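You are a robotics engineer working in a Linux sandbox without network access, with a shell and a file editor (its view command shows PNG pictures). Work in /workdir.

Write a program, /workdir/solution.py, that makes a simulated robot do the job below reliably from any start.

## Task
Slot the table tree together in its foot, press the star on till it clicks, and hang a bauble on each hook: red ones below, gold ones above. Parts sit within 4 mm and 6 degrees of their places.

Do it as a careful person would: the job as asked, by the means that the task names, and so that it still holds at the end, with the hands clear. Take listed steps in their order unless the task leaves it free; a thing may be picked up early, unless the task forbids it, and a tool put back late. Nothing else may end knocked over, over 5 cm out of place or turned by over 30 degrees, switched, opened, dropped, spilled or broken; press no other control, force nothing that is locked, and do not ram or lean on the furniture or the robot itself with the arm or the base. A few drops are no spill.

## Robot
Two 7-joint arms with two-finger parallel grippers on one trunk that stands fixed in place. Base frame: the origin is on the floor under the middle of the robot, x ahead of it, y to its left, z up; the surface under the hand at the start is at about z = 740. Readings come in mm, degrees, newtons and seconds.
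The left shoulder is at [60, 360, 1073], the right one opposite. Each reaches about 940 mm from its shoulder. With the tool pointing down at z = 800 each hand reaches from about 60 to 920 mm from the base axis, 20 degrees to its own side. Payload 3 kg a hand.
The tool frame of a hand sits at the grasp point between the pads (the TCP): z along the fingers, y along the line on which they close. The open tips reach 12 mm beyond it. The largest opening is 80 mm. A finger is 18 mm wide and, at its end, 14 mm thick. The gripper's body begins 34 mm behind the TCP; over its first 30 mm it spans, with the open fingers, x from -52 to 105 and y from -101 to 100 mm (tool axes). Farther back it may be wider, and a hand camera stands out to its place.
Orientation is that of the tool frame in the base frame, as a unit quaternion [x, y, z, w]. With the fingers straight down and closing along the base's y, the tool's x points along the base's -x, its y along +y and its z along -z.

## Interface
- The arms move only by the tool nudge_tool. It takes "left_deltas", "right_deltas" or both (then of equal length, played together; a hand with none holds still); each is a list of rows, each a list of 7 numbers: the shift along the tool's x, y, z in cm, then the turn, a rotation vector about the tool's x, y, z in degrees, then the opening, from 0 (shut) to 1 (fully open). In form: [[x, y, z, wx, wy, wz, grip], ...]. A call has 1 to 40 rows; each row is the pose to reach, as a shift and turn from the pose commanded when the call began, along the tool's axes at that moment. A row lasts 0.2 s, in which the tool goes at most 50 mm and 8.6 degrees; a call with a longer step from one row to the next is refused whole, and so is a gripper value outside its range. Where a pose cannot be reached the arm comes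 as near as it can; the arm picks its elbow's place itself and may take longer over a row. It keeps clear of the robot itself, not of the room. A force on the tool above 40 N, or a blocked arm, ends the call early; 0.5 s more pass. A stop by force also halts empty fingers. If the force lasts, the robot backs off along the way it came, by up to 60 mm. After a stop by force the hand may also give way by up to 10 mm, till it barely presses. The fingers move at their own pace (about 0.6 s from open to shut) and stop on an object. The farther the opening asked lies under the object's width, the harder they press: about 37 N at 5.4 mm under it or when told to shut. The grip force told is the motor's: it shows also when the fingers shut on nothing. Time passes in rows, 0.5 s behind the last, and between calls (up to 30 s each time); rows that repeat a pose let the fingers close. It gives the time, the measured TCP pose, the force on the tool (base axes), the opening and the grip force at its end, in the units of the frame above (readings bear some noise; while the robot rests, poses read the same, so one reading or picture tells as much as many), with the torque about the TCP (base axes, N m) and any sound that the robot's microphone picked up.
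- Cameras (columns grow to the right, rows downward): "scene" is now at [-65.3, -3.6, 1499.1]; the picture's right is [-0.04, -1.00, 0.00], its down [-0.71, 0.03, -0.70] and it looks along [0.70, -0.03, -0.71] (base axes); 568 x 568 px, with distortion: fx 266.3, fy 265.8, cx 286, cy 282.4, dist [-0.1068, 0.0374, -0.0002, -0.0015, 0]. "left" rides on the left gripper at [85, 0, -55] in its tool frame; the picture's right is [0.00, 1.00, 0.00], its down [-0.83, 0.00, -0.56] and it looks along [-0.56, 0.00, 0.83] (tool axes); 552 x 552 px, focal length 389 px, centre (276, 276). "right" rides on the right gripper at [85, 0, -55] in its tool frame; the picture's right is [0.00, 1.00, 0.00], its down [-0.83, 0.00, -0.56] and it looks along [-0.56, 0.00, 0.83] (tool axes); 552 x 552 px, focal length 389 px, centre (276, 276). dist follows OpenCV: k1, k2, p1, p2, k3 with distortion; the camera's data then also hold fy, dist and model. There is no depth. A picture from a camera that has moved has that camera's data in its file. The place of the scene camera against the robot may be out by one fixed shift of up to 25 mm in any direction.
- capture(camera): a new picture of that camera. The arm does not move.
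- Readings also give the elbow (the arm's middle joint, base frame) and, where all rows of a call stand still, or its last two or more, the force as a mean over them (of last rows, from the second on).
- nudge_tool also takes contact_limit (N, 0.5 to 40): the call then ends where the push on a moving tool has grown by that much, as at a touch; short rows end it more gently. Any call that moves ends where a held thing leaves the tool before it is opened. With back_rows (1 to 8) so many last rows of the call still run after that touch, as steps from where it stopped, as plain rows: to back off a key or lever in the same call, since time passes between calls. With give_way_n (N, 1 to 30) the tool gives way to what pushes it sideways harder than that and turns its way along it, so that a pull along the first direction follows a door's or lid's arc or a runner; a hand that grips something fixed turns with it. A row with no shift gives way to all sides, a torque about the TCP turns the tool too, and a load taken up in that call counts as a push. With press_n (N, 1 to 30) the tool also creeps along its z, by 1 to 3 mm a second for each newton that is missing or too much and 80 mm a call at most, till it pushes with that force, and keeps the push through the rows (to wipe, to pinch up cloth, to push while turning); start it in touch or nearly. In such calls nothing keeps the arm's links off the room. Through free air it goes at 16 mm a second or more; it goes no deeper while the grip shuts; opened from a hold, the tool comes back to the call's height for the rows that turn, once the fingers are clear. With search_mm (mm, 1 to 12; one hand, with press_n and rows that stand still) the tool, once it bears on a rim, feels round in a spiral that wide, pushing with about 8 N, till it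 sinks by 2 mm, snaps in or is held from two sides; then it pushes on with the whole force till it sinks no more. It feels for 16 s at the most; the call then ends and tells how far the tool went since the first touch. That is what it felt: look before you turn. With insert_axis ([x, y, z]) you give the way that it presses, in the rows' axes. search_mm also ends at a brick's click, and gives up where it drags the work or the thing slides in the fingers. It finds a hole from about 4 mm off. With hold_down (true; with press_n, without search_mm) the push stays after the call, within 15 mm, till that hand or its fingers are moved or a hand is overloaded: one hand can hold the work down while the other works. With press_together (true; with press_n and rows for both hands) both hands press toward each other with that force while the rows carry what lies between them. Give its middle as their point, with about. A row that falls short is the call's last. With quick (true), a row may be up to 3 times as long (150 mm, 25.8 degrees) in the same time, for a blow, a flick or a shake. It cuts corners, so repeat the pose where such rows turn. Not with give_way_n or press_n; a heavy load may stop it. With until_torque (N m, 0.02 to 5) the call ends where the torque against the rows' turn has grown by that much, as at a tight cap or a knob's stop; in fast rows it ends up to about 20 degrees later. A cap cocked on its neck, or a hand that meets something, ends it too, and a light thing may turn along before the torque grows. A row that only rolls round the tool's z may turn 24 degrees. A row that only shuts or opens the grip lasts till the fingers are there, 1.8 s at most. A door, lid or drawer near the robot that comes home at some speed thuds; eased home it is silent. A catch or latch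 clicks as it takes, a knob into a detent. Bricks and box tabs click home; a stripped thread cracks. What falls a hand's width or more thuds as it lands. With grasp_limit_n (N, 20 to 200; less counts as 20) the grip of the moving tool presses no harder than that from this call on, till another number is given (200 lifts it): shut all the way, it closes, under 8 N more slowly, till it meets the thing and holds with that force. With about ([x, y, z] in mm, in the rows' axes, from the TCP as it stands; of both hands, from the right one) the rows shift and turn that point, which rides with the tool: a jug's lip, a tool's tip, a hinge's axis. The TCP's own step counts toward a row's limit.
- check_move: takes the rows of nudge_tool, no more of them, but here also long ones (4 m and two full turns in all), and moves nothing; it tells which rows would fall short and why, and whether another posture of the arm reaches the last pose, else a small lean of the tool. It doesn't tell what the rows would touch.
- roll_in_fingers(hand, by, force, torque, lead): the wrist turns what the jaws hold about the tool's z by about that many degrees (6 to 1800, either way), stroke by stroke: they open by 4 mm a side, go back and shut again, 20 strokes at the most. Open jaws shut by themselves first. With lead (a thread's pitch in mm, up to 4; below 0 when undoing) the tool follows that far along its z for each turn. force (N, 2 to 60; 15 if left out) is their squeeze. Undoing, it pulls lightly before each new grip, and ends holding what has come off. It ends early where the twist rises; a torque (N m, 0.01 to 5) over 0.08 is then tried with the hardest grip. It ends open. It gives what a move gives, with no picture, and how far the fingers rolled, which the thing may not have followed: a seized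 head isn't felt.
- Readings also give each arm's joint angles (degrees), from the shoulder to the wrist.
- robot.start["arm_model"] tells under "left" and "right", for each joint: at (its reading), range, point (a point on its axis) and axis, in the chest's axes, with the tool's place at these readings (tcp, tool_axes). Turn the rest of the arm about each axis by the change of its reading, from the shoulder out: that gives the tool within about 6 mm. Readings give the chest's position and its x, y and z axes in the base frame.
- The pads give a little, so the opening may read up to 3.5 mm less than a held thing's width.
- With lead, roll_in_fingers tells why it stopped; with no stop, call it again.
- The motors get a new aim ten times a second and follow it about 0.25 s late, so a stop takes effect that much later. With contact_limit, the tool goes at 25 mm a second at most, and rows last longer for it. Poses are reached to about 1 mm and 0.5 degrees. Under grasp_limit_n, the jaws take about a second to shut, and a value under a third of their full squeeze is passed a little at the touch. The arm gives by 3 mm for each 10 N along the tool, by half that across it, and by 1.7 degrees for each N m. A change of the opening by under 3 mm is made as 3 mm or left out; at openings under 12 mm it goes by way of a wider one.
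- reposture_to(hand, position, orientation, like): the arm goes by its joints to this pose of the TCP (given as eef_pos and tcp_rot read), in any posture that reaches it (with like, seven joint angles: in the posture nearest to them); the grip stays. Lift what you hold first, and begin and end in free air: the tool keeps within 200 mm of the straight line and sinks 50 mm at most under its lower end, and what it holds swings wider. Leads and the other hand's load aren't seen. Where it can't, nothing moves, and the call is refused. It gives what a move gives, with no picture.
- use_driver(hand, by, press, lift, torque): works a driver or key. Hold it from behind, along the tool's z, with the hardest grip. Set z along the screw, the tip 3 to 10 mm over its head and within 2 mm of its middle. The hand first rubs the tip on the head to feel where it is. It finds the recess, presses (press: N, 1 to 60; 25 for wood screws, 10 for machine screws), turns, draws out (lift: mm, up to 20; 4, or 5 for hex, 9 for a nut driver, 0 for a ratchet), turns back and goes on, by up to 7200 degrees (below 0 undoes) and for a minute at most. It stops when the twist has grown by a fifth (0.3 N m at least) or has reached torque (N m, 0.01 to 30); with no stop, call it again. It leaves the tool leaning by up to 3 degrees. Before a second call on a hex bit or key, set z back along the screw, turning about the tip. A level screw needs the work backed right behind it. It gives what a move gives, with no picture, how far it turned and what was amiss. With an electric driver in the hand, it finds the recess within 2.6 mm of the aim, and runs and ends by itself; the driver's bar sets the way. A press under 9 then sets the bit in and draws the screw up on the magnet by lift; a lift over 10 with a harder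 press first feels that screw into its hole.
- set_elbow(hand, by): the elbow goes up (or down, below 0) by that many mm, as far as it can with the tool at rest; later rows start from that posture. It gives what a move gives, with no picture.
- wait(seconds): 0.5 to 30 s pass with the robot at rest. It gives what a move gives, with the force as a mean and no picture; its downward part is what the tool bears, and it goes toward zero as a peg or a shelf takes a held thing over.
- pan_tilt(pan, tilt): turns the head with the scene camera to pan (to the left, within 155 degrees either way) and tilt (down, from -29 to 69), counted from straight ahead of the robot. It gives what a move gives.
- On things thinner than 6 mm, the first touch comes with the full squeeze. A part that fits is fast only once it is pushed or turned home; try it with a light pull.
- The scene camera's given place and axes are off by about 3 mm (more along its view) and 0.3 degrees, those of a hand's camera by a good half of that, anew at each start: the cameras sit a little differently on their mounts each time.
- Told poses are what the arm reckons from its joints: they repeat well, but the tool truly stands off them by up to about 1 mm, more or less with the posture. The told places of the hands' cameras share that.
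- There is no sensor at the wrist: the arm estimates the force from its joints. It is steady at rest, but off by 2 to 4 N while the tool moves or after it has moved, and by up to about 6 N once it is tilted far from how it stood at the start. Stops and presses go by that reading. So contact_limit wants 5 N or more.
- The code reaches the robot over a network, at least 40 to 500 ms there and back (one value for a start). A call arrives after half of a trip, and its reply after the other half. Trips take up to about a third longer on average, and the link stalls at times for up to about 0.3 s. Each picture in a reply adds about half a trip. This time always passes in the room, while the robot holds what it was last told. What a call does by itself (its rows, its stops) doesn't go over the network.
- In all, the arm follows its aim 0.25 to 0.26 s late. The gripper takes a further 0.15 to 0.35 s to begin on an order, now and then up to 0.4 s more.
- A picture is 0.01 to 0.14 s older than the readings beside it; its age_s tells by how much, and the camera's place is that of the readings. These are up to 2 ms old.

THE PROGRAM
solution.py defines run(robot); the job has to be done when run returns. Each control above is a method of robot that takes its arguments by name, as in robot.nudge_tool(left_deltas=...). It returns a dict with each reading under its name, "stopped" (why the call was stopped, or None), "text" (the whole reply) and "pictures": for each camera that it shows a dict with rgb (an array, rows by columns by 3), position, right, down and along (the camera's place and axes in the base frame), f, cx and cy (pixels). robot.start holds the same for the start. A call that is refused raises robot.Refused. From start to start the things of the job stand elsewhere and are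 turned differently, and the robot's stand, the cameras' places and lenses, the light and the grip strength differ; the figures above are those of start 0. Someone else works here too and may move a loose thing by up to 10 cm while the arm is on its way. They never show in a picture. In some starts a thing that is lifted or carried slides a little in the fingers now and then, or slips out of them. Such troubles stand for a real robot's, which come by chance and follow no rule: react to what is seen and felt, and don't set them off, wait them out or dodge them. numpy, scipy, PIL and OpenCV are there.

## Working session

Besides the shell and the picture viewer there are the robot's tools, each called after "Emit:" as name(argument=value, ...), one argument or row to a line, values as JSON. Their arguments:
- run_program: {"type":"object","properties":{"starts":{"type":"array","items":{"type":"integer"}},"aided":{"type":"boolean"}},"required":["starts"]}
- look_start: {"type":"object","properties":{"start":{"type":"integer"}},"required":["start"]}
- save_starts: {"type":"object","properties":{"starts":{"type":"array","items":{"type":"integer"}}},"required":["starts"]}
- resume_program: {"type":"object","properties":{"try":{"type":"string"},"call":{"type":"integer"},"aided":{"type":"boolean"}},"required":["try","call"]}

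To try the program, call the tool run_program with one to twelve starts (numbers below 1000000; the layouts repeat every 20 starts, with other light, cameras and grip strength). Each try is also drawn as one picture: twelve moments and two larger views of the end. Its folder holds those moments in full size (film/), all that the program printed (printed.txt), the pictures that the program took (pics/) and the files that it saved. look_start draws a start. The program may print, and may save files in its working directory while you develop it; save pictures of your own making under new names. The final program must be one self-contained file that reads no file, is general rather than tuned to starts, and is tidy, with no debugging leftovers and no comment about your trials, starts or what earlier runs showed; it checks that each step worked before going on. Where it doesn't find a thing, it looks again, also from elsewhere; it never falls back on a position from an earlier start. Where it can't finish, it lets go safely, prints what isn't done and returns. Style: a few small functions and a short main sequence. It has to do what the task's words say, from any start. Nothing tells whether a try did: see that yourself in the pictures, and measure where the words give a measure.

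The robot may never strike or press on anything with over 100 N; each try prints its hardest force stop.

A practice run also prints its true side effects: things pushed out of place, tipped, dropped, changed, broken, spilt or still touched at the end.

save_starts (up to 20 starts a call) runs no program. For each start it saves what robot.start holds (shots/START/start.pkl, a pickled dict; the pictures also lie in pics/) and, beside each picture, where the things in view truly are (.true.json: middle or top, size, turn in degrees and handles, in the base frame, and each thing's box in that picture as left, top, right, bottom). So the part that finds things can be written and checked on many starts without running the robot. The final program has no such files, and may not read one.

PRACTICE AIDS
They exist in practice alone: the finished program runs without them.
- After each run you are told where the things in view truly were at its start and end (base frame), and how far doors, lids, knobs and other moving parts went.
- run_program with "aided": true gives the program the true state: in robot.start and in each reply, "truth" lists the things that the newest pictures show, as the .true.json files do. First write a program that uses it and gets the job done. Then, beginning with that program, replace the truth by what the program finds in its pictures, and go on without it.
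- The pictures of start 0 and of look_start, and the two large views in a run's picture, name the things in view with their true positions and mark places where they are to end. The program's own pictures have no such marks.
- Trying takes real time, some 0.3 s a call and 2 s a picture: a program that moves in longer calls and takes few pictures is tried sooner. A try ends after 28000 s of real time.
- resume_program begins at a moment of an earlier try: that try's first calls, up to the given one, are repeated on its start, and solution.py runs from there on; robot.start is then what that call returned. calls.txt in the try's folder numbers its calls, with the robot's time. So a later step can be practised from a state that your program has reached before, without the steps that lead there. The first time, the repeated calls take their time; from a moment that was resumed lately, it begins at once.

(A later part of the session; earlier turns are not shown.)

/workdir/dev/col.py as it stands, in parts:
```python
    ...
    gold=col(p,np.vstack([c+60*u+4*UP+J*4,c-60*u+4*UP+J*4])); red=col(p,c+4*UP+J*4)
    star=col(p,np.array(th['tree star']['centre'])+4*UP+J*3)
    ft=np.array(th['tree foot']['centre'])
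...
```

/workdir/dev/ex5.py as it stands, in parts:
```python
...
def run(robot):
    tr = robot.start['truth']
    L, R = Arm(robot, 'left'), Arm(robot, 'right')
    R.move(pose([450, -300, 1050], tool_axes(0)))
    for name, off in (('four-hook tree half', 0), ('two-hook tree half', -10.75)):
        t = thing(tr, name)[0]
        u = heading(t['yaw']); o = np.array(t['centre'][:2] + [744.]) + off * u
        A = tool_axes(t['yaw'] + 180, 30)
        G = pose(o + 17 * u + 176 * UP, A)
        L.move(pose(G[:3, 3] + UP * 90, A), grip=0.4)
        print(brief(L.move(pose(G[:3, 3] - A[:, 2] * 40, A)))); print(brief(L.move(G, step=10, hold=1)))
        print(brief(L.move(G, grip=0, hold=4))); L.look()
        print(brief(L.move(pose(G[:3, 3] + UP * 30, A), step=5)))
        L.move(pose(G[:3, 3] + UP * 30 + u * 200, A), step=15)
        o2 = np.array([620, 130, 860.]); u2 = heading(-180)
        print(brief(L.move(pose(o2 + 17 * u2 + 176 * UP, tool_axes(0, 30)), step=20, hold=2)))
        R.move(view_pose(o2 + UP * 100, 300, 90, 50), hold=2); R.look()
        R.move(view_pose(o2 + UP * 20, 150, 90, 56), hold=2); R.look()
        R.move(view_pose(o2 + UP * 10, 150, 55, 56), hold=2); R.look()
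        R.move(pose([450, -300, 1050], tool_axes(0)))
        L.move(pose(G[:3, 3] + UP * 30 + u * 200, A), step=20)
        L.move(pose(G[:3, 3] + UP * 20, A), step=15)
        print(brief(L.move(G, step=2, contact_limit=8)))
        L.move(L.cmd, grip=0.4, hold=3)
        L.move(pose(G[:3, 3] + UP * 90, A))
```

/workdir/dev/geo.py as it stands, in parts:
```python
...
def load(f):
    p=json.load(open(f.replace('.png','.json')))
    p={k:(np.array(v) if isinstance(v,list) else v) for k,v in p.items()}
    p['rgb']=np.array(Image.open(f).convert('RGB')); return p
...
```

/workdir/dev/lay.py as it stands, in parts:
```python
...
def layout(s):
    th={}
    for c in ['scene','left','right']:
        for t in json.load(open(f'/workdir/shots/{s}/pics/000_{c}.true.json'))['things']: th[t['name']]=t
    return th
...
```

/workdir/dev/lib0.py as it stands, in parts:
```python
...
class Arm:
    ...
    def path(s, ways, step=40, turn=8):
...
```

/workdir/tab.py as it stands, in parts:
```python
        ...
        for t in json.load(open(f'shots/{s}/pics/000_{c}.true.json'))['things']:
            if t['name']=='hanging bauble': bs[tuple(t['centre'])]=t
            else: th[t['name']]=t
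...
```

```bash
cd /workdir; ls; ls src dev runs; cat src/a_geometry.py
```

```text
dev
pics
runs
shots
solution.py
src
start0
tab.py
dev:
col.py
ex1.py
ex2.py
ex3.py
ex4.py
ex5.py
geo.py
lay.py
lib0.py
mont.py
t1.py

runs:
002_start1
003_start18
004_start18
005_start18
006_start18
007_start2

src:
a_geometry.py
b_vision.py
"""Slots the table tree together, presses its star on and hangs its six baubles.

Lengths are in mm and angles in degrees. A pose is a 4 x 4 matrix in the base frame.
"""
import itertools

import cv2
import numpy as np
from scipy.spatial.transform import Rotation

# ---------------------------------------------------------------- geometry

X, Y, Z = np.eye(3)


def unit(v):
    return v / np.linalg.norm(v, axis=-1, keepdims=True)


def heading(angle):
    return np.array([np.cos(np.radians(angle)), np.sin(np.radians(angle)), 0.0])


def bearing(v):
    return np.degrees(np.arctan2(v[1], v[0]))


def wrap(angle, period=360):
    return (angle + period / 2) % period - period / 2


def pose(place=(0, 0, 0), turn=(0, 0, 0)):
    """The pose with this place and this rotation vector."""
    T = np.eye(4)
    T[:3, :3] = Rotation.from_rotvec(np.radians(turn)).as_matrix()
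    T[:3, 3] = place
    return T


def upright(place, yaw):
    return pose(place, yaw * Z)


def place_of(T):
    return T[:3, 3]


def yaw_of(T):
    return bearing(T[:3, 0])


def turn_of(T):
    return np.degrees(Rotation.from_matrix(T[:3, :3]).as_rotvec())


def tilt_of(T):
    return np.degrees(np.arccos(np.clip(T[2, 2], -1, 1)))


def inverse(T):
    return np.linalg.inv(T)


def carry(T, points):
    return points @ T[:3, :3].T + T[:3, 3]


def shifted(T, by):
    return pose(by) @ T


def apart(A, B):
    """Distance and angle between two poses."""
    D = inverse(A) @ B
    return np.linalg.norm(place_of(D)), np.linalg.norm(turn_of(D))


def between(start, ways, step, turn):
    """Poses from start through ways, at most step mm and turn degrees apart."""
    out = []
    for goal in ways:
        far, angle = apart(start, goal)
        D = inverse(start) @ goal
        n = int(max(1, np.ceil(far / step), np.ceil(angle / turn)))
        out += [start @ pose(place_of(D) * k / n, turn_of(D) * k / n) for k in range(1, n + 1)]
        start = goal
    return out


def tool(place, yaw, lean):
    """Tool pose that faces yaw with the camera behind, the fingers swung forward from straight down by lean."""
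    return upright(place, yaw) @ pose(turn=(180 - lean) * Y)


# ---------------------------------------------------------------- the parts

class Sheet:
    """An outline in the x-z plane with a thickness along y, told from its surroundings by a colour."""

    def __init__(self, loops, thickness, colour, spacing, face_only=False):
        self.loops = [np.insert(np.array(loop, float), 1, 0, axis=1) for loop in loops]
        self.half, self.colour, self.face_only = thickness / 2, colour, face_only
        points, along = [], []
        for loop in self.loops:
            for a, b in zip(loop, np.roll(loop, -1, axis=0)):
                n = max(1, int(np.linalg.norm(b - a) / spacing))
                points += [a + (b - a) * (k + 0.5) / n for k in range(n)]
                along += [unit(b - a)] * n
        self.points, self.along = np.array(points), np.array(along)
        self.outward = np.cross(Y, self.along)

    def edges(self, eye):
        """Points of the outline as seen from eye, with its direction and the way out of the colour."""
        side = np.full(len(self.points), np.sign(eye[1]))
        if not self.face_only:
            side[np.sum((eye - self.points) * self.outward, axis=1) > 0] *= -1
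        points = self.points + np.outer(side * self.half, Y)
        facing = np.abs(unit(eye - points)[:, 1]) > (0.12 if self.face_only else 0)
        return points[facing], self.along[facing], self.outward[facing]


class Ball:
    def __init__(self, centre, radius, colour):
        self.centre, self.radius, self.colour = np.array(centre, float), radius, colour

    def edges(self, eye):
        sight = eye - self.centre
        sine = self.radius / np.linalg.norm(sight)
        a = unit(np.cross(sight, [0.31, 0.17, 0.93]))
        b = np.cross(unit(sight), a)
        angles = np.linspace(0, 2 * np.pi, 48, endpoint=False)[:, None]
        outward = a * np.cos(angles) + b * np.sin(angles)
        points = self.centre + self.radius * (sine * unit(sight) + np.sqrt(1 - sine ** 2) * outward)
        return points, np.cross(unit(sight), outward), outward


def mirrored(right, left):
    return right + [(-x, z) for x, z in reversed(left)]


def circle(radius, n):
    return [tuple(radius * heading(360 * k / n)[:2]) for k in range(n)]


def hook(tip, z):
    return [(tip, z), (tip, z + 7), (tip - 3, z + 7), (tip - 3, z + 4), (tip - 11, z + 4), (tip - 11, z + 7)]


# A half's frame lies under the middle of its trunk, with x toward its hooks.
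TRUNK, CROWN = [(20.5, 0), (22, 2), (22, 66)], [(18, 166), (34, 166), (7, 200)]
HOOKED = TRUNK + hook(83.5, 66) + [(57.8, 73), (26, 126)] + hook(69.5, 126) + [(42.75, 133)] + CROWN
PLAIN = TRUNK + [(62, 66), (26, 126), (48, 126)] + CROWN
TOP_SLOT, LOW_SLOT = [(4.8, 200), (2.8, 196), (2.8, 100)], [(2.8, 100), (2.8, 4), (4.8, 0)]
PEG = [(2.5, 200), (2.5, 211), (1.5, 212)]
FOUR = Sheet([mirrored(HOOKED + TOP_SLOT, HOOKED + TOP_SLOT)], 5, 'green', 3, True)
TWO = Sheet([mirrored(LOW_SLOT + HOOKED + PEG, LOW_SLOT + PLAIN + PEG)], 5, 'green', 3, True)
NOTCH = {'red': np.array([76.5, 0, 70]), 'gold': np.array([62.5, 0, 130])}
TREE_TOP = 200

# The rack's frame lies under its middle, level with the floor of its slots.
RACK_HALF, RACK_DEPTH = np.array([105, 85]), 12
IN_RACK = {FOUR: pose((16, 40, 0)), TWO: pose((-16, -40, 0))}

# The foot's frame lies in the middle of its cross, level with the floor of its slots.
FOOT_HALF, FOOT_DEPTH = 50, 17
CROSS = [(2.75, -22.5), (2.75, -2.75), (22.5, -2.75), (22.5, 2.75), (2.75, 2.75), (2.75, 22.5)]
FOOT_TOP = Sheet([mirrored([(50, -50), (50, 50)], [(50, -50), (50, 50)]), mirrored(CROSS, CROSS)[::-1]],
                 0, 'white', 2.5, True)

# The star's frame lies under its socket; a bauble's lies in the middle of its ring, with y along the ring's axis.
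STAR_POINTS = [tuple((10.8 if k % 2 == 0 else 24) * heading(36 * k - 90)[:2] + (0, 34)) for k in range(10)]
STAR = Sheet([STAR_POINTS], 8, 'gold', 2)
RING = Sheet([circle(10, 32), circle(7.5, 24)[::-1]], 3, 'gold', 3)
RING_HOLE, BALL_DROP, BALL_RADIUS = 7.5, 23.3, 13
BALLS = {colour: Ball((0, 0, -BALL_DROP), BALL_RADIUS, colour) for colour in NOTCH}

# A model is a list of shapes, each with its pose in the thing's frame.
FOOT_MODEL = [(FOOT_TOP, pose((0, 0, FOOT_DEPTH), 90 * X))]
TABLE_Z = 740
SLOT_Z, BALL_Z, STAR_Z = TABLE_Z + 4, TABLE_Z + 26, TABLE_Z + 16


def model(*shapes):
    return [(shape, pose()) for shape in shapes]
```

```bash
cd /workdir; cat src/b_vision.py; cat dev/lib0.py; cat dev/lay.py; cat dev/geo.py; cat dev/t1.py
```

```text
# ---------------------------------------------------------------- vision

CONTRAST = {'green': 0.10, 'white': 0.10, 'gold': 0.08, 'red': 0.15}


class View:
    """A picture, its camera and a map for each colour of the parts."""

    def __init__(self, picture, mount=None):
        axes = Rotation.from_matrix(np.transpose([picture[k] for k in ('right', 'down', 'along')]))
        self.told = pose(picture['position'], np.degrees(axes.as_rotvec()))
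        self.pose = self.told if mount is None else self.told @ mount
        self.focal = np.array([picture['f'], picture.get('fy', picture['f'])])
        self.centre = np.array([picture['cx'], picture['cy']]) - 0.5
        self.dist = np.array(picture.get('dist', np.zeros(5)), float)
        rgb = cv2.GaussianBlur(np.asarray(picture['rgb'], np.float32), (0, 0), 0.6)
        r, g, b = cv2.split(np.log(rgb + 8))
        self.maps = {'green': -rgb[..., 0] / 128, 'white': rgb[..., 2] / 128,
                     'red': r - g, 'gold': g - b - 0.6 * (r - g)}
        self.masks = {'green': (r - g < -0.13) & (g - b > 0.13),
                      'white': (np.abs(r - b) < 0.3) & (rgb[..., 2] > 60),
                      'red': r - g > 0.62, 'gold': (self.maps['gold'] > 0.39) & (r - g > -0.05)}
        self.blind = np.zeros(rgb.shape[:2], np.uint8)

    def project(self, points, camera=None):
        camera = self.pose if camera is None else camera
        p = (points - place_of(camera)) @ camera[:3, :3]
        x, y = np.moveaxis(p[..., :2] / np.maximum(p[..., 2:], 5), -1, 0)
        if self.dist.any():
            k1, k2, p1, p2, k3 = self.dist
            s = np.minimum(x * x + y * y, 3)
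            g = 1 + s * (k1 + s * (k2 + s * k3))
            x, y = x * g + 2 * p1 * x * y + p2 * (s + 2 * x * x), y * g + p1 * (s + 2 * y * y) + 2 * p2 * x * y
        return np.stack([x, y], axis=-1) * self.focal + self.centre

    def at_height(self, pixel, z):
        """The point at height z that shows at this pixel."""
        xy = (np.array(pixel, float) - self.centre) / self.focal
        xy = cv2.undistortPoints(xy.reshape(1, 1, 2), np.eye(3), self.dist).ravel()
        ray = self.pose[:3, :3] @ np.append(xy, 1)
        return place_of(self.pose) + ray * (z - self.pose[2, 3]) / min(ray[2], -1e-3)

    def scale(self, point):
        """Pixels per mm at this point."""
        return self.focal[0] / max((point - place_of(self.pose)) @ self.pose[:3, 2], 20)

    def silhouette(self, sheet, T):
        mask = np.zeros_like(self.blind)
        front, back = (self.project(carry(T, sheet.loops[0] + side * sheet.half * Y)) for side in (1, -1))
        walls = np.stack([front, back, np.roll(back, 1, axis=0), np.roll(front, 1, axis=0)], axis=1)
        for polygon in [front, back, *walls]:
            cv2.fillPoly(mask, [np.int32(polygon.round())], 1)
        return mask

    def hide(self, points):
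        """Marks the convex hull of these points as covered."""
        cv2.fillPoly(self.blind, [cv2.convexHull(np.int32(self.project(points)))], 1)


def sample(image, pixels, border=0.0):
    pixels = np.float32(pixels)
    grid = pixels.reshape(len(pixels), -1, 2)
    values = cv2.remap(np.float32(image), grid[..., 0], grid[..., 1], cv2.INTER_LINEAR, borderValue=border)
    return values.reshape(pixels.shape[:-1])


def in_sight(view, points, covers):
    """Which points lie in the picture, free of the fingers, of the table and of the covering sheets."""
    pixels = view.project(points)
    free = sample(view.blind, pixels, 1.0) == 0
    free &= np.all((pixels > 3) & (pixels < np.array(view.blind.shape[::-1]) - 4), axis=1)
    for sheet, T in covers:
        eye, y = carry(inverse(T), place_of(view.pose))[1], carry(inverse(T), points)[:, 1]
        behind = (y * eye < 0) | (np.abs(y) < 8) | (abs(eye) < 8)
        free &= ~(behind & (sample(cv2.dilate(view.silhouette(sheet, T), np.ones((7, 7))), pixels) > 0))
    return free


def trace(view, shapes, T, reach, covers, floor):
    """Looks for the model's edges within reach (mm) of where pose T puts them.

    Gives the model's points, the edge normals in the picture, and how far along these the edge lies (or NaN).
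    """
    found = [(np.zeros((0, 3)), np.zeros((0, 2)), np.zeros(0))]
    for shape, local in shapes:
        S = T @ local
        points, along, outward = shape.edges(carry(inverse(S), place_of(view.pose)))
        if not len(points):
            continue
        keep = in_sight(view, carry(S, points), covers) & (carry(S, points)[:, 2] > floor)
        if not keep.any():
            continue
        points, along, outward = points[keep], along[keep], outward[keep]
        pixels = view.project(carry(S, points))
        tangent = unit(view.project(carry(S, points + 0.1 * along)) - pixels + 1e-9)
        normal = tangent[:, ::-1] * (1, -1)
        normal *= np.sign(np.sum((view.project(carry(S, points + 0.1 * outward)) - pixels) * normal, 1))[:, None]
        span = np.ceil(max(reach * view.scale(place_of(S)), 2))
        steps = np.arange(-span - 2.5, span + 3, 0.5)
        line = pixels[:, None] + steps[:, None] * normal[:, None]
        values = sum(sample(view.maps[shape.colour], line + k * tangent[:, None], np.nan) for k in (-1, 0, 1)) / 3
        drop = np.nan_to_num(values[:, :-4] - values[:, 4:])
        inside = sample(view.masks[shape.colour], line)
        inside = np.maximum(inside[:, :-6], inside[:, 2:-4]) > 0.4
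        steps, peak = steps[3:-3], drop[:, 1:-1]
        good = (peak >= drop[:, :-2]) & (peak > drop[:, 2:]) & (peak > CONTRAST[shape.colour]) & inside
        rows, best = np.arange(len(peak)), np.argmax(good * peak / (1 + (steps / span) ** 2), axis=1)
        a, b, c = (drop[rows, best + k] for k in range(3))
        offset = steps[best] + 0.25 * (a - c) / np.minimum(a - 2 * b + c, -1e-9)
        found.append((carry(local, points), normal,
                      np.where(good[rows, best], np.sum(pixels * normal, axis=1) + offset, np.nan)))
    return [np.concatenate(column) for column in zip(*found)]


def fit(views, shapes, guess, spread, reach, covers=(), floor=TABLE_Z, mount_spread=(0,) * 6):
    """Refines a pose on the edges in the views. Spreads tell how far each of its six parts may be off.

    Gives the pose, the share of the edges in sight that agree with it, and the mount of the views' camera.
    """
    spread, x = np.array([*spread, *mount_spread], float), np.zeros(12)
    free = np.flatnonzero(spread)
    cameras = [view.pose for view in views]

    def poses(x):
        v = x * spread
        return guess @ pose(v[:3], v[3:6]), pose(v[6:9], v[9:])

    def misses(x):
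        T, mount = poses(x)
        return np.concatenate([np.sum(view.project(carry(T, points), camera @ mount) * normal, axis=1) - edge
                               for view, camera, (points, normal, edge) in zip(views, cameras, traces)])

    for share in (1, 0.7, 0.4, 0.2, 0.1):
        traces = [trace(view, shapes, poses(x)[0], reach * share, covers, floor) for view in views]
        softness = max(0.5, 0.3 * reach * share * views[0].scale(place_of(guess)))
        for _ in range(4):
            miss = misses(x)
            seen = np.isfinite(miss)
            slope = np.array([(misses(x + 1e-3 * np.eye(12)[k]) - miss)[seen] * 1e3 for k in free])
            weighted = slope / (1 + (miss[seen] / softness) ** 2) ** 2
            x[free] -= np.linalg.solve(weighted @ slope.T + np.eye(len(free)), weighted @ miss[seen] + x[free])
        for view, camera in zip(views, cameras):
            view.pose = camera @ poses(x)[1]
    miss = misses(x)
    return poses(x)[0], np.sum(np.abs(miss) < 1.2) / max(len(miss), 25), inverse(views[0].told) @ views[0].pose


def blobs(view, colour, z):
    """Patches of a colour near the robot: their place if they lie at height z, and their area in square mm."""
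    _, _, stats, centres = cv2.connectedComponentsWithStats(np.uint8(view.masks[colour]) & (1 - view.blind))
    found = [(view.at_height(centre, z), area) for centre, area in zip(centres[1:], stats[1:, 4]) if area >= 5]
    return [(p, area / view.scale(p) ** 2) for p, area in found if 200 < p[0] and np.hypot(*p[:2]) < 1150]


def spot_foot(view):
    """Rough pose of the foot, a white square with a dark cross, and how well it matches."""
    cell, top = 2.5, SLOT_Z + FOOT_DEPTH
    grid = np.stack(np.meshgrid(np.arange(250, 1100, cell), np.arange(-550, 550, cell), top), axis=-1)[:, :, 0]
    pixels = view.project(grid)
    seen = sample(1 - view.blind, pixels) > 0.99
    light = sample(view.maps['white'], pixels) * seen
    white = sample(view.masks['white'], pixels) * seen
    plan = np.stack(np.meshgrid(*[np.arange(-32, 33) * cell] * 2, 0), axis=-1)[:, :, 0]
    best = (0, None)
    for yaw in range(0, 90, 5):
        far, near = (f(np.abs(carry(upright((0, 0, 0), -yaw), plan)[..., :2]), axis=-1) for f in (np.max, np.min))
        square = cv2.GaussianBlur(np.float32(far < FOOT_HALF), (0, 0), 1)
        cross = cv2.GaussianBlur(np.float32((far < 22.5) & (near < 2.75)), (0, 0), 1)[20:-20, 20:-20]
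        score = cv2.matchTemplate(light, -cross, cv2.TM_CCOEFF_NORMED)[20:-20, 20:-20].clip(0)
        score *= cv2.matchTemplate(light + 0.5 * white, square, cv2.TM_CCOEFF_NORMED).clip(0)
        row, column = np.unravel_index(np.argmax(score), score.shape)
        if score[row, column] > best[0]:
            best = (score[row, column], upright(grid[row + 32, column + 32] - FOOT_DEPTH * Z, yaw))
    return best[1], best[0]


def spot_halves(views, halves):
    """Rough pose of the rack from the green of the halves that stand in it, and how well it matches."""
    greens = [np.uint8(view.masks['green']) & (1 - view.blind) for view in views]

    def overlap(x, y, yaw):
        score = 0
        for view, green in zip(views, greens):
            drawn = np.zeros_like(green)
            for half in halves:
                cv2.fillPoly(drawn, [np.int32(view.project(
                    carry(upright((x, y, SLOT_Z), yaw) @ IN_RACK[half], half.loops[0])).round())], 1)
            left, top, width, height = cv2.boundingRect(drawn)
            box = np.s_[max(top - 25, 0):top + height + 25, max(left - 25, 0):left + width + 25]
            drawn, green = drawn[box] & (1 - view.blind[box]), green[box]
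            score += np.count_nonzero(drawn & green) / (np.count_nonzero(drawn | green) + 30)
        return score / len(views)

    def climb(start, steps):
        score, at = overlap(*start), np.array(start)
        for step in steps:
            while True:
                tried = [(overlap(*(at + move)), tuple(at + move)) for move in step * np.vstack([np.eye(3), -np.eye(3)])]
                if max(tried)[0] <= score:
                    break
                score, at = max(tried)[0], np.array(max(tried)[1])
        return score, tuple(at)

    patches = sorted(blobs(views[0], 'green', SLOT_Z + 105), key=lambda blob: -blob[1])[:2]
    if not patches:
        return None, 0
    middle = np.average([p for p, _ in patches], axis=0, weights=[area for _, area in patches])
    seeds = [(p[0] + dx, p[1] + dy, yaw) for p in (middle, patches[0][0]) for yaw in range(0, 360, 20)
             for dx, dy in ((0, 0), (35, 0), (-35, 0), (0, 35), (0, -35))]
    seeds = sorted(seeds, key=lambda seed: -overlap(*seed))[:10]
    score, (x, y, yaw) = max(climb(at, (4, 2)) for _, at in sorted(climb(seed, (16, 8)) for seed in seeds)[-4:])
    return upright((x, y, SLOT_Z), yaw), score


import numpy as np, pickle, cv2
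from scipy.spatial.transform import Rotation as Rot
np.set_printoptions(precision=2, suppress=True, linewidth=160)
UP = np.array([0, 0, 1.0])
CAM_IN_TOOL = np.array([85.0, 0, -55])

def unit(v):
    v = np.asarray(v, float); return v / np.linalg.norm(v)
def heading(deg):
    return np.array([np.cos(np.radians(deg)), np.sin(np.radians(deg)), 0.0])
def rot(axis, deg):
    return Rot.from_rotvec(np.asarray(axis, float) * np.radians(deg)).as_matrix()
def pose(p, R):
    T = np.eye(4); T[:3, :3] = R; T[:3, 3] = p; return T
def tool_axes(yaw, lean=0.0):
    """Fingers down, camera behind when facing yaw; lean>0 swings the fingers forward."""
    return rot(UP, yaw) @ rot([0, 1, 0], -lean) @ np.diag([-1.0, 1, -1])
def view_pose(target, dist, yaw, lean):
    R = tool_axes(yaw, lean)
    along = R @ unit([-0.5632, 0, 0.8263])
    return pose(np.asarray(target, float) - dist * along - R @ CAM_IN_TOOL, R)

class Arm:
    def __init__(s, robot, side):
        s.robot, s.side, s.grip = robot, side, 1.0
        s.last = robot.start
        s.grip = min(1.0, s.last[side + '_gripper_width'] / 80)
        s.cmd = s.measured()
    def measured(s):
        return pose(s.last[s.side + '_eef_pos'], Rot.from_quat(s.last[s.side + '_tcp_rot']).as_matrix())
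    def row(s, T, grip):
        D = np.linalg.inv(s.cmd) @ T
        return [*(D[:3, 3] / 10), *np.degrees(Rot.from_matrix(D[:3, :3]).as_rotvec()), grip]
    def path(s, ways, step=40, turn=8):
        out, A = [], s.cmd
        for B in ways:
            w = Rot.from_matrix(A[:3, :3].T @ B[:3, :3]).as_rotvec()
            n = int(max(1, np.ceil(np.linalg.norm(B[:3, 3] - A[:3, 3]) / step), np.ceil(np.degrees(np.linalg.norm(w)) / turn)))
            for k in range(1, n + 1):
                out.append(pose(A[:3, 3] + (B[:3, 3] - A[:3, 3]) * k / n, A[:3, :3] @ Rot.from_rotvec(w * k / n).as_matrix()))
            A = B
        return out
    def move(s, *ways, grip=None, step=40, turn=8, hold=0, **kw):
        if grip is not None: s.grip = grip
        P = s.path(ways, step, turn); P += [P[-1]] * hold
        while P:
            part, P = P[:40], P[40:]
            s.last = s.robot.nudge_tool(**{s.side + '_deltas': [[float(x) for x in s.row(T, s.grip)] for T in part]}, **kw)
            s.cmd = part[-1]
            if s.last['stopped']:
                s.cmd = s.measured(); break
        return s.last
    def check(s, *ways):
        return s.robot.check_move(**{s.side + '_deltas': [[float(x) for x in s.row(T, s.grip)] for T in ways]})
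    def look(s):
        r = s.robot.capture(camera=s.side)
        return r['pictures'][s.side]
def thing(truth, name):
    return [t for t in truth if t['name'] == name]
import json,sys; sys.path.insert(0,'/workdir/dev')
from geo import *
def layout(s):
    th={}
    for c in ['scene','left','right']:
        for t in json.load(open(f'/workdir/shots/{s}/pics/000_{c}.true.json'))['things']: th[t['name']]=t
    return th
S={'left':np.array([60,360,1073.]),'right':np.array([60,-360,1073.])}
def margin(side,p,z):
    F=p-207*z; d=S[side]-F; a=d@z; r=np.linalg.norm(d-a*z)
    return 719.4-np.hypot(a,r-88)
def ray(p,uv):
    uv=np.array(uv,float)
    if 'dist' in p:
        K=np.array([[p['f'],0,p['cx']],[0,p['fy'],p['cy']],[0,0,1]])
        x,y=cv2.undistortPoints(uv.reshape(1,1,2),K,p['dist'])[0,0]
    else: x,y=(uv-[p['cx'],p['cy']])/p['f']
    return unit(p['along']+x*p['right']+y*p['down'])
import numpy as np, cv2, json, pickle
from PIL import Image
import sys; sys.path.insert(0,'/workdir/dev')
from lib0 import *
def load(f):
    p=json.load(open(f.replace('.png','.json')))
    p={k:(np.array(v) if isinstance(v,list) else v) for k,v in p.items()}
    p['rgb']=np.array(Image.open(f).convert('RGB')); return p
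def proj(p,X):
    d=np.asarray(X,float)-p['position']
    z=d@p['along']; x=d@p['right']/z; y=d@p['down']/z
    if 'dist' in p:
        k1,k2,p1,p2,k3=p['dist']; r=x*x+y*y; g=1+k1*r+k2*r*r+k3*r**3
        x,y=x*g+2*p1*x*y+p2*(r+2*x*x), y*g+p1*(r+2*y*y)+2*p2*x*y
    return np.stack([p['cx']+p['f']*x,p['cy']+p.get('fy',p['f'])*y],-1)
def rect(p,o,u,v,ur,vr,s=5,grid=10,off=-0.5):
    U,V=np.meshgrid(np.arange(ur[0]*s,ur[1]*s)/s,np.arange(vr[1]*s,vr[0]*s,-1)/s)
    X=np.asarray(o,float)+U[...,None]*np.asarray(u)+V[...,None]*np.asarray(v)
    m=(proj(p,X)+off).astype(np.float32)
    im=cv2.remap(p['rgb'],m[...,0],m[...,1],cv2.INTER_CUBIC)
    if grid:
        g=im.copy()
        for a in range(int(np.ceil(ur[0]/grid))*grid,int(ur[1]),grid):
            x=int((a-ur[0])*s); cv2.line(g,(x,0),(x,im.shape[0]),(255,0,255),1)
        for a in range(int(np.ceil(vr[0]/grid))*grid,int(vr[1]),grid):
            y=int((vr[1]-a)*s); cv2.line(g,(0,y),(im.shape[1],y),(255,0,255),1)
        im=cv2.addWeighted(im,0.7,g,0.3,0)
        for a in range(int(np.ceil(ur[0]/grid))*grid,int(ur[1]),grid):
            cv2.putText(im,str(a),(int((a-ur[0])*s)+1,12),0,0.35,(0,0,255))
        for a in range(int(np.ceil(vr[0]/grid))*grid,int(vr[1]),grid):
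            cv2.putText(im,str(a),(1,int((vr[1]-a)*s)-2),0,0.35,(0,0,255))
    return im
def save(im,f): Image.fromarray(im).save('/workdir/pics/'+f)
import sys,time; sys.path.insert(0,'/workdir/dev')
from lay import layout, load, save
exec(open('/workdir/src/a_geometry.py').read()+open('/workdir/src/b_vision.py').read())
np.set_printoptions(precision=2, suppress=True, linewidth=170)
for s in range(20):
    th=layout(s); out=f'{s:2d}'
    ft=th['tree foot']; f4=th['four-hook tree half']
    rack=upright(f4['centre'][:2]+[744],f4['yaw'])@inverse(IN_RACK[FOUR])
    V={c:View(load(f'/workdir/shots/{s}/pics/000_{c}.png')) for c in ('scene','left','right')}
    t=time.time()
    for c in ('scene','right'):
        T,q=spot_foot(V[c]); out+=f' | {c[0]} {q:.2f} {(place_of(T)-ft["centre"])[:2].round()} {wrap(yaw_of(T)-ft["yaw"],90):.0f}'
    T,q,_=fit([V['right']],FOOT_MODEL,T,(8,8,0,0,0,5),8); out+=f' fit {q:.2f} {(place_of(T)-ft["centre"])[:2].round(1)} {wrap(yaw_of(T)-ft["yaw"],90):.1f}'
    for c in ('scene','left'):
        T,q=spot_halves([V[c]],(FOUR,TWO)); 
        if T is not None: out+=f' | {c[0]} {q:.2f} {(place_of(T)-place_of(rack))[:2].round()} {wrap(yaw_of(T)-f4["yaw"]):.0f}'
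    T,q,_=fit([V['left']],model(TWO),T@IN_RACK[TWO],(8,8,0,2,0,5),8,floor=758); out+=f' fit {q:.2f} {(place_of(T)-place_of(rack@IN_RACK[TWO]))[:2].round(1)} {wrap(yaw_of(T)-f4["yaw"]):.1f}'
    print(out,f'{time.time()-t:.1f}s')
```

View /workdir/start0/pics/000_scene.png

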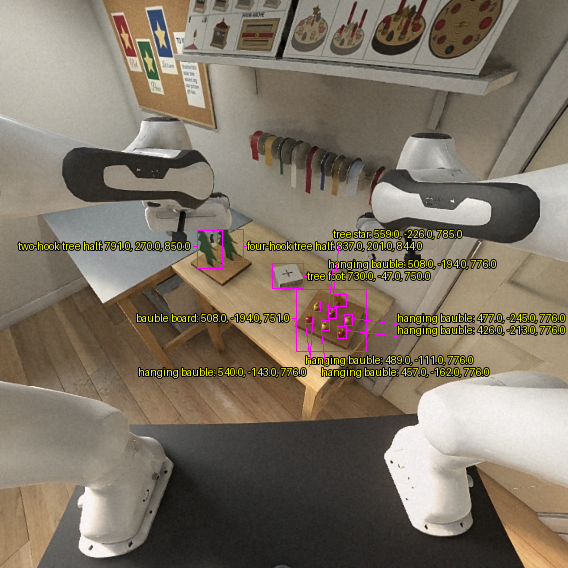

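```bash
cd /workdir; cat > dev/t2.py <<'E'
import sys; sys.path.insert(0,'/workdir/dev')
from lay import *
for s in range(20):
    th=layout(s)
    f4=th['four-hook tree half']; f2=th['two-hook tree half']; ft=th['tree foot']; b=th['bauble board']
    print(s,'four',f4['centre'][:2],f4['yaw'],'two',f2['centre'][:2],'foot',ft['centre'][:2],ft['yaw'],'board',b['centre'][:2],b['yaw'], 'keys',[k for k in th if k not in ('four-hook tree half','two-hook tree half','tree foot','bauble board','hanging bauble','tree star')])
import json
print(json.dumps(json.load(open('/workdir/shots/0/pics/000_scene.true.json')),indent=0)[:3500].replace('\n',' '))
E
python dev/t2.py; cat runs/007_start2/printed.txt | tail -30; cat dev/ex5.py; ls runs/007_start2 runs/007_start2/pics
```

```text
0 four [837.0, 201.0] -131.0 two [791.0, 270.0] foot [730.0, -47.0] -164.0 board [508.0, -194.0] -122.0 keys []
1 four [923.0, 104.0] -153.0 two [905.0, 185.0] foot [702.0, 13.0] -148.0 board [510.0, -126.0] -99.0 keys ['tree board']
2 four [789.0, 175.0] -149.0 two [766.0, 255.0] foot [706.0, 0.0] -141.0 board [493.0, -134.0] -129.0 keys ['tree board']
3 four [846.0, 214.0] -116.0 two [784.0, 268.0] foot [754.0, 6.0] -130.0 board [445.0, -125.0] -119.0 keys ['tree board']
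4 four [858.0, 118.0] -167.0 two [861.0, 201.0] foot [722.0, 8.0] -146.0 board [577.0, -175.0] -154.0 keys ['tree board']
5 four [871.0, 138.0] -164.0 two [869.0, 220.0] foot [700.0, 18.0] -148.0 board [479.0, -108.0] -150.0 keys ['tree board']
6 four [835.0, 122.0] -165.0 two [835.0, 205.0] foot [709.0, -24.0] -155.0 board [538.0, -136.0] -120.0 keys ['tree board']
7 four [930.0, 74.0] -146.0 two [904.0, 152.0] foot [677.0, 5.0] -114.0 board [549.0, -158.0] -118.0 keys ['tree board']
8 four [886.0, 95.0] -146.0 two [859.0, 173.0] foot [713.0, -28.0] -129.0 board [426.0, -98.0] -133.0 keys ['tree board']
9 four [926.0, 101.0] -127.0 two [875.0, 167.0] foot [733.0, 24.0] -152.0 board [497.0, -133.0] -141.0 keys []
10 four [843.0, 180.0] -138.0 two [806.0, 254.0] foot [728.0, -25.0] -120.0 board [440.0, -107.0] -142.0 keys ['tree board']
11 four [944.0, 93.0] -105.0 two [872.0, 134.0] foot [728.0, -5.0] -158.0 board [530.0, -173.0] -134.0 keys []
12 four [861.0, 140.0] -111.0 two [794.0, 189.0] foot [701.0, -38.0] -162.0 board [475.0, -83.0] -134.0 keys ['tree board']
13 four [840.0, 127.0] -161.0 two [834.0, 210.0] foot [679.0, -4.0] -113.0 board [512.0, -127.0] -115.0 keys ['tree board']
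14 four [851.0, 168.0] -100.0 two [776.0, 202.0] foot [723.0, -13.0] -137.0 board [538.0, -106.0] -145.0 keys ['tree board']
15 four [865.0, 197.0] -105.0 two [793.0, 238.0] foot [741.0, 5.0] -133.0 board [514.0, -157.0] -172.0 keys ['tree board']
16 four [903.0, 86.0] -115.0 two [840.0, 140.0] foot [673.0, 7.0] -137.0 board [563.0, -143.0] -149.0 keys ['tree board']
17 four [836.0, 115.0] -135.0 two [794.0, 187.0] foot [719.0, -28.0] -116.0 board [544.0, -221.0] -149.0 keys ['tree board']
18 four [910.0, 84.0] -115.0 two [846.0, 137.0] foot [677.0, 27.0] -146.0 board [502.0, -182.0] -145.0 keys ['tree board']
19 four [848.0, 162.0] -125.0 two [794.0, 225.0] foot [731.0, 2.0] -169.0 board [548.0, -118.0] -133.0 keys []
{ "time_s": 0.0, "things": [ { "name": "tree foot", "centre": [ 730.0, -47.0, 750.0 ], "size": [ 100.0, 100.0, 21.0 ], "yaw": -164.0, "tilt": 0, "foot_top_z": [ 740.0, 761.0 ], "box": [ 272, 263, 303, 288 ] }, { "name": "four-hook tree half", "centre": [ 837.0, 201.0, 844.0 ], "size": [ 167.0, 5.0, 200.0 ], "yaw": -131.0, "tilt": 0, "foot_top_z": [ 744.0, 944.0 ], "box": [ 217, 229, 243, 261 ] }, { "name": "two-hook tree half", "centre": [ 791.0, 270.0, 850.0 ], "size": [ 146.0, 5.0, 212.0 ], "yaw": -131.0, "tilt": 0, "foot_top_z": [ 744.0, 956.0 ], "box": [ 197, 230, 222, 268 ] }, { "name": "hanging bauble", "centre": [ 489.0, -111.0, 776.0 ], "size": [ 26.0, 26.0, 46.0 ], "yaw": -122.0, "tilt": 0, "foot_top_z": [ 753.0, 800.0 ], "box": [ 305, 313, 313, 323 ] }, { "name": "hanging bauble", "centre": [ 508.0, -194.0, 776.0 ], "size": [ 26.0, 26.0, 46.0 ], "yaw": -122.0, "tilt": 0, "foot_top_z": [ 753.0, 800.0 ], "box": [ 328, 308, 336, 318 ] }, { "name": "hanging bauble", "centre": [ 457.0, -162.0, 776.0 ], "size": [ 26.0, 26.0, 46.0 ], "yaw": -122.0, "tilt":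 0, "foot_top_z": [ 753.0, 800.0 ], "box": [ 321, 320, 329, 330 ] }, { "name": "hanging bauble", "centre": [ 540.0, -143.0, 776.0 ], "size": [ 26.0, 26.0, 46.0 ], "yaw": -122.0, "tilt": 0, "foot_top_z": [ 753.0, 800.0 ], "box": [ 313, 301, 320, 311 ] }, { "name": "hanging bauble", "centre": [ 426.0, -213.0, 776.0 ], "size": [ 26.0, 26.0, 46.0 ], "yaw": -122.0, "tilt": 0, "foot_top_z": [ 753.0, 800.0 ], "box": [ 337, 326, 346, 338 ] }, { "name": "hanging bauble", "centre": [ 477.0, -245.0, 776.0 ], "size": [ 26.0, 26.0, 46.0 ], "yaw": -122.0, "tilt": 0, "foot_top_z": [ 753.0, 800.0 ], "box": [ 344, 314, 352, 325 ] }, { "name": "tree star", "centre": [ 559.0, -226.0, 785.0 ], "size": [ 14.0, 46.0, 58.0 ], "yaw": 148.0, "tilt": 0, "foot_top_z": [ 756.0, 814.0 ], "box": [ 333, 294, 346, 306 ] }, { "name": "bauble board", "centre": [ 508.0, -194.0, 751.0 ], "size": [ 190.0, 190.0, 22.0 ], "yaw": -122.0, "tilt": 0, "foot_top_z": [ 740.0, 762.0 ], "box": [ 296, 289, 366, 351 ] } ] }
t=4.1 stop=None pos=[756.5, 155.6, 954.1] F=[0.6, 1.2, -0.5] w=32.0 ff=0.0 q=[25.4, 30.8, -7.3, 98.8, -34.1, 35.5, 76.1]
t=5.8 stop=None pos=[774.2, 166.3, 919.6] F=[1.3, 1.0, -1.4] w=32.0 ff=0.0 q=[24.1, 36.2, -7.8, 95.6, -34.0, 32.9, 75.8]
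t=8.0 stop=None pos=[774.2, 166.3, 919.6] F=[1.4, 0.8, -1.2] w=5.0 ff=37.6 q=[24.1, 36.1, -7.8, 95.6, -34.0, 32.9, 75.8]
t=9.8 stop=None pos=[774.2, 166.0, 949.5] F=[1.7, 0.0, -2.0] w=5.0 ff=38.2 q=[23.9, 33.4, -7.1, 95.5, -32.8, 35.6, 73.8]
t=15.3 stop=None pos=[602.3, 129.9, 1035.4] F=[2.0, 0.9, -0.6] w=5.0 ff=38.1 q=[29.8, 0.5, -7.0, 132.5, -31.7, 21.9, 50.0]
t=35.4 stop=stopped in row 7 (left hand): the force on the tool changed by as much as was asked; the commanded pose now lies on the row's line, as far along as the tool got pos=[774.1, 167.0, 931.6] F=[0.6, 1.2, -0.4] w=5.0 ff=37.9 q=[23.7, 35.0, -7.1, 95.4, -34.1, 34.6, 75.4]
t=40.3 stop=None pos=[742.8, 241.7, 954.1] F=[0.9, 1.6, -0.6] w=32.0 ff=0.1 q=[20.2, 25.1, -9.6, 108.9, -35.8, 28.1, 72.6]
t=42.1 stop=None pos=[760.0, 252.5, 919.6] F=[1.9, 2.2, 0.2] w=32.0 ff=0.1 q=[19.1, 30.8, -10.2, 105.7, -35.7, 25.2, 72.6]
t=44.0 stop=None pos=[760.0, 252.4, 919.6] F=[1.8, 2.1, 0.0] w=5.0 ff=38.0 q=[19.1, 30.8, -10.2, 105.7, -35.8, 25.2, 72.6]
t=45.9 stop=None pos=[759.7, 251.7, 949.3] F=[1.2, 1.5, -1.6] w=5.0 ff=37.8 q=[18.6, 27.7, -9.2, 105.7, -34.2, 28.0, 70.2]
t=51.2 stop=None pos=[602.2, 130.4, 1035.7] F=[1.5, 0.6, -1.8] w=5.0 ff=37.8 q=[30.0, 0.4, -7.3, 132.7, -31.7, 21.5, 50.4]
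t=68.9 stop=stopped in row 7 (left hand): the force on the tool changed by as much as was asked; the commanded pose now lies on the row's line, as far along as the tool got pos=[760.5, 252.0, 931.1] F=[1.0, 1.3, -0.8] w=5.0 ff=37.6 q=[18.0, 29.5, -8.9, 105.6, -35.3, 26.3, 71.6]
def brief(r, side='left'):
    return f"t={r['time_s']} stop={r['stopped']} pos={r[side+'_eef_pos']} F={r[side+'_force']} w={r[side+'_gripper_width']} ff={r[side+'_finger_force']} q={r[side+'_joint angles']}"
def run(robot):
    tr = robot.start['truth']
    L, R = Arm(robot, 'left'), Arm(robot, 'right')
    R.move(pose([450, -300, 1050], tool_axes(0)))
    for name, off in (('four-hook tree half', 0), ('two-hook tree half', -10.75)):
        t = thing(tr, name)[0]
        u = heading(t['yaw']); o = np.array(t['centre'][:2] + [744.]) + off * u
        A = tool_axes(t['yaw'] + 180, 30)
        G = pose(o + 17 * u + 176 * UP, A)
        L.move(pose(G[:3, 3] + UP * 90, A), grip=0.4)
        print(brief(L.move(pose(G[:3, 3] - A[:, 2] * 40, A)))); print(brief(L.move(G, step=10, hold=1)))
        print(brief(L.move(G, grip=0, hold=4))); L.look()
        print(brief(L.move(pose(G[:3, 3] + UP * 30, A), step=5)))
        L.move(pose(G[:3, 3] + UP * 30 + u * 200, A), step=15)
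        o2 = np.array([620, 130, 860.]); u2 = heading(-180)
        print(brief(L.move(pose(o2 + 17 * u2 + 176 * UP, tool_axes(0, 30)), step=20, hold=2)))
        R.move(view_pose(o2 + UP * 100, 300, 90, 50), hold=2); R.look()
        R.move(view_pose(o2 + UP * 20, 150, 90, 56), hold=2); R.look()
        R.move(view_pose(o2 + UP * 10, 150, 55, 56), hold=2); R.look()
        R.move(pose([450, -300, 1050], tool_axes(0)))
        L.move(pose(G[:3, 3] + UP * 30 + u * 200, A), step=20)
        L.move(pose(G[:3, 3] + UP * 20, A), step=15)
        print(brief(L.move(G, step=2, contact_limit=8)))
        L.move(L.cmd, grip=0.4, hold=3)
        L.move(pose(G[:3, 3] + UP * 90, A))
runs/007_start2:
calls.txt
film
film.png
pics
printed.txt
solution.py

runs/007_start2/pics:
000_left.json
000_left.png
000_right.json
000_right.png
000_scene.json
000_scene.png
007_left.json
007_left.png
014_right.json
014_right.png
016_right.json
016_right.png
019_right.json
019_right.png
032_left.json
032_left.png
039_right.json
039_right.png
042_right.json
042_right.png
044_right.json
044_right.png
```

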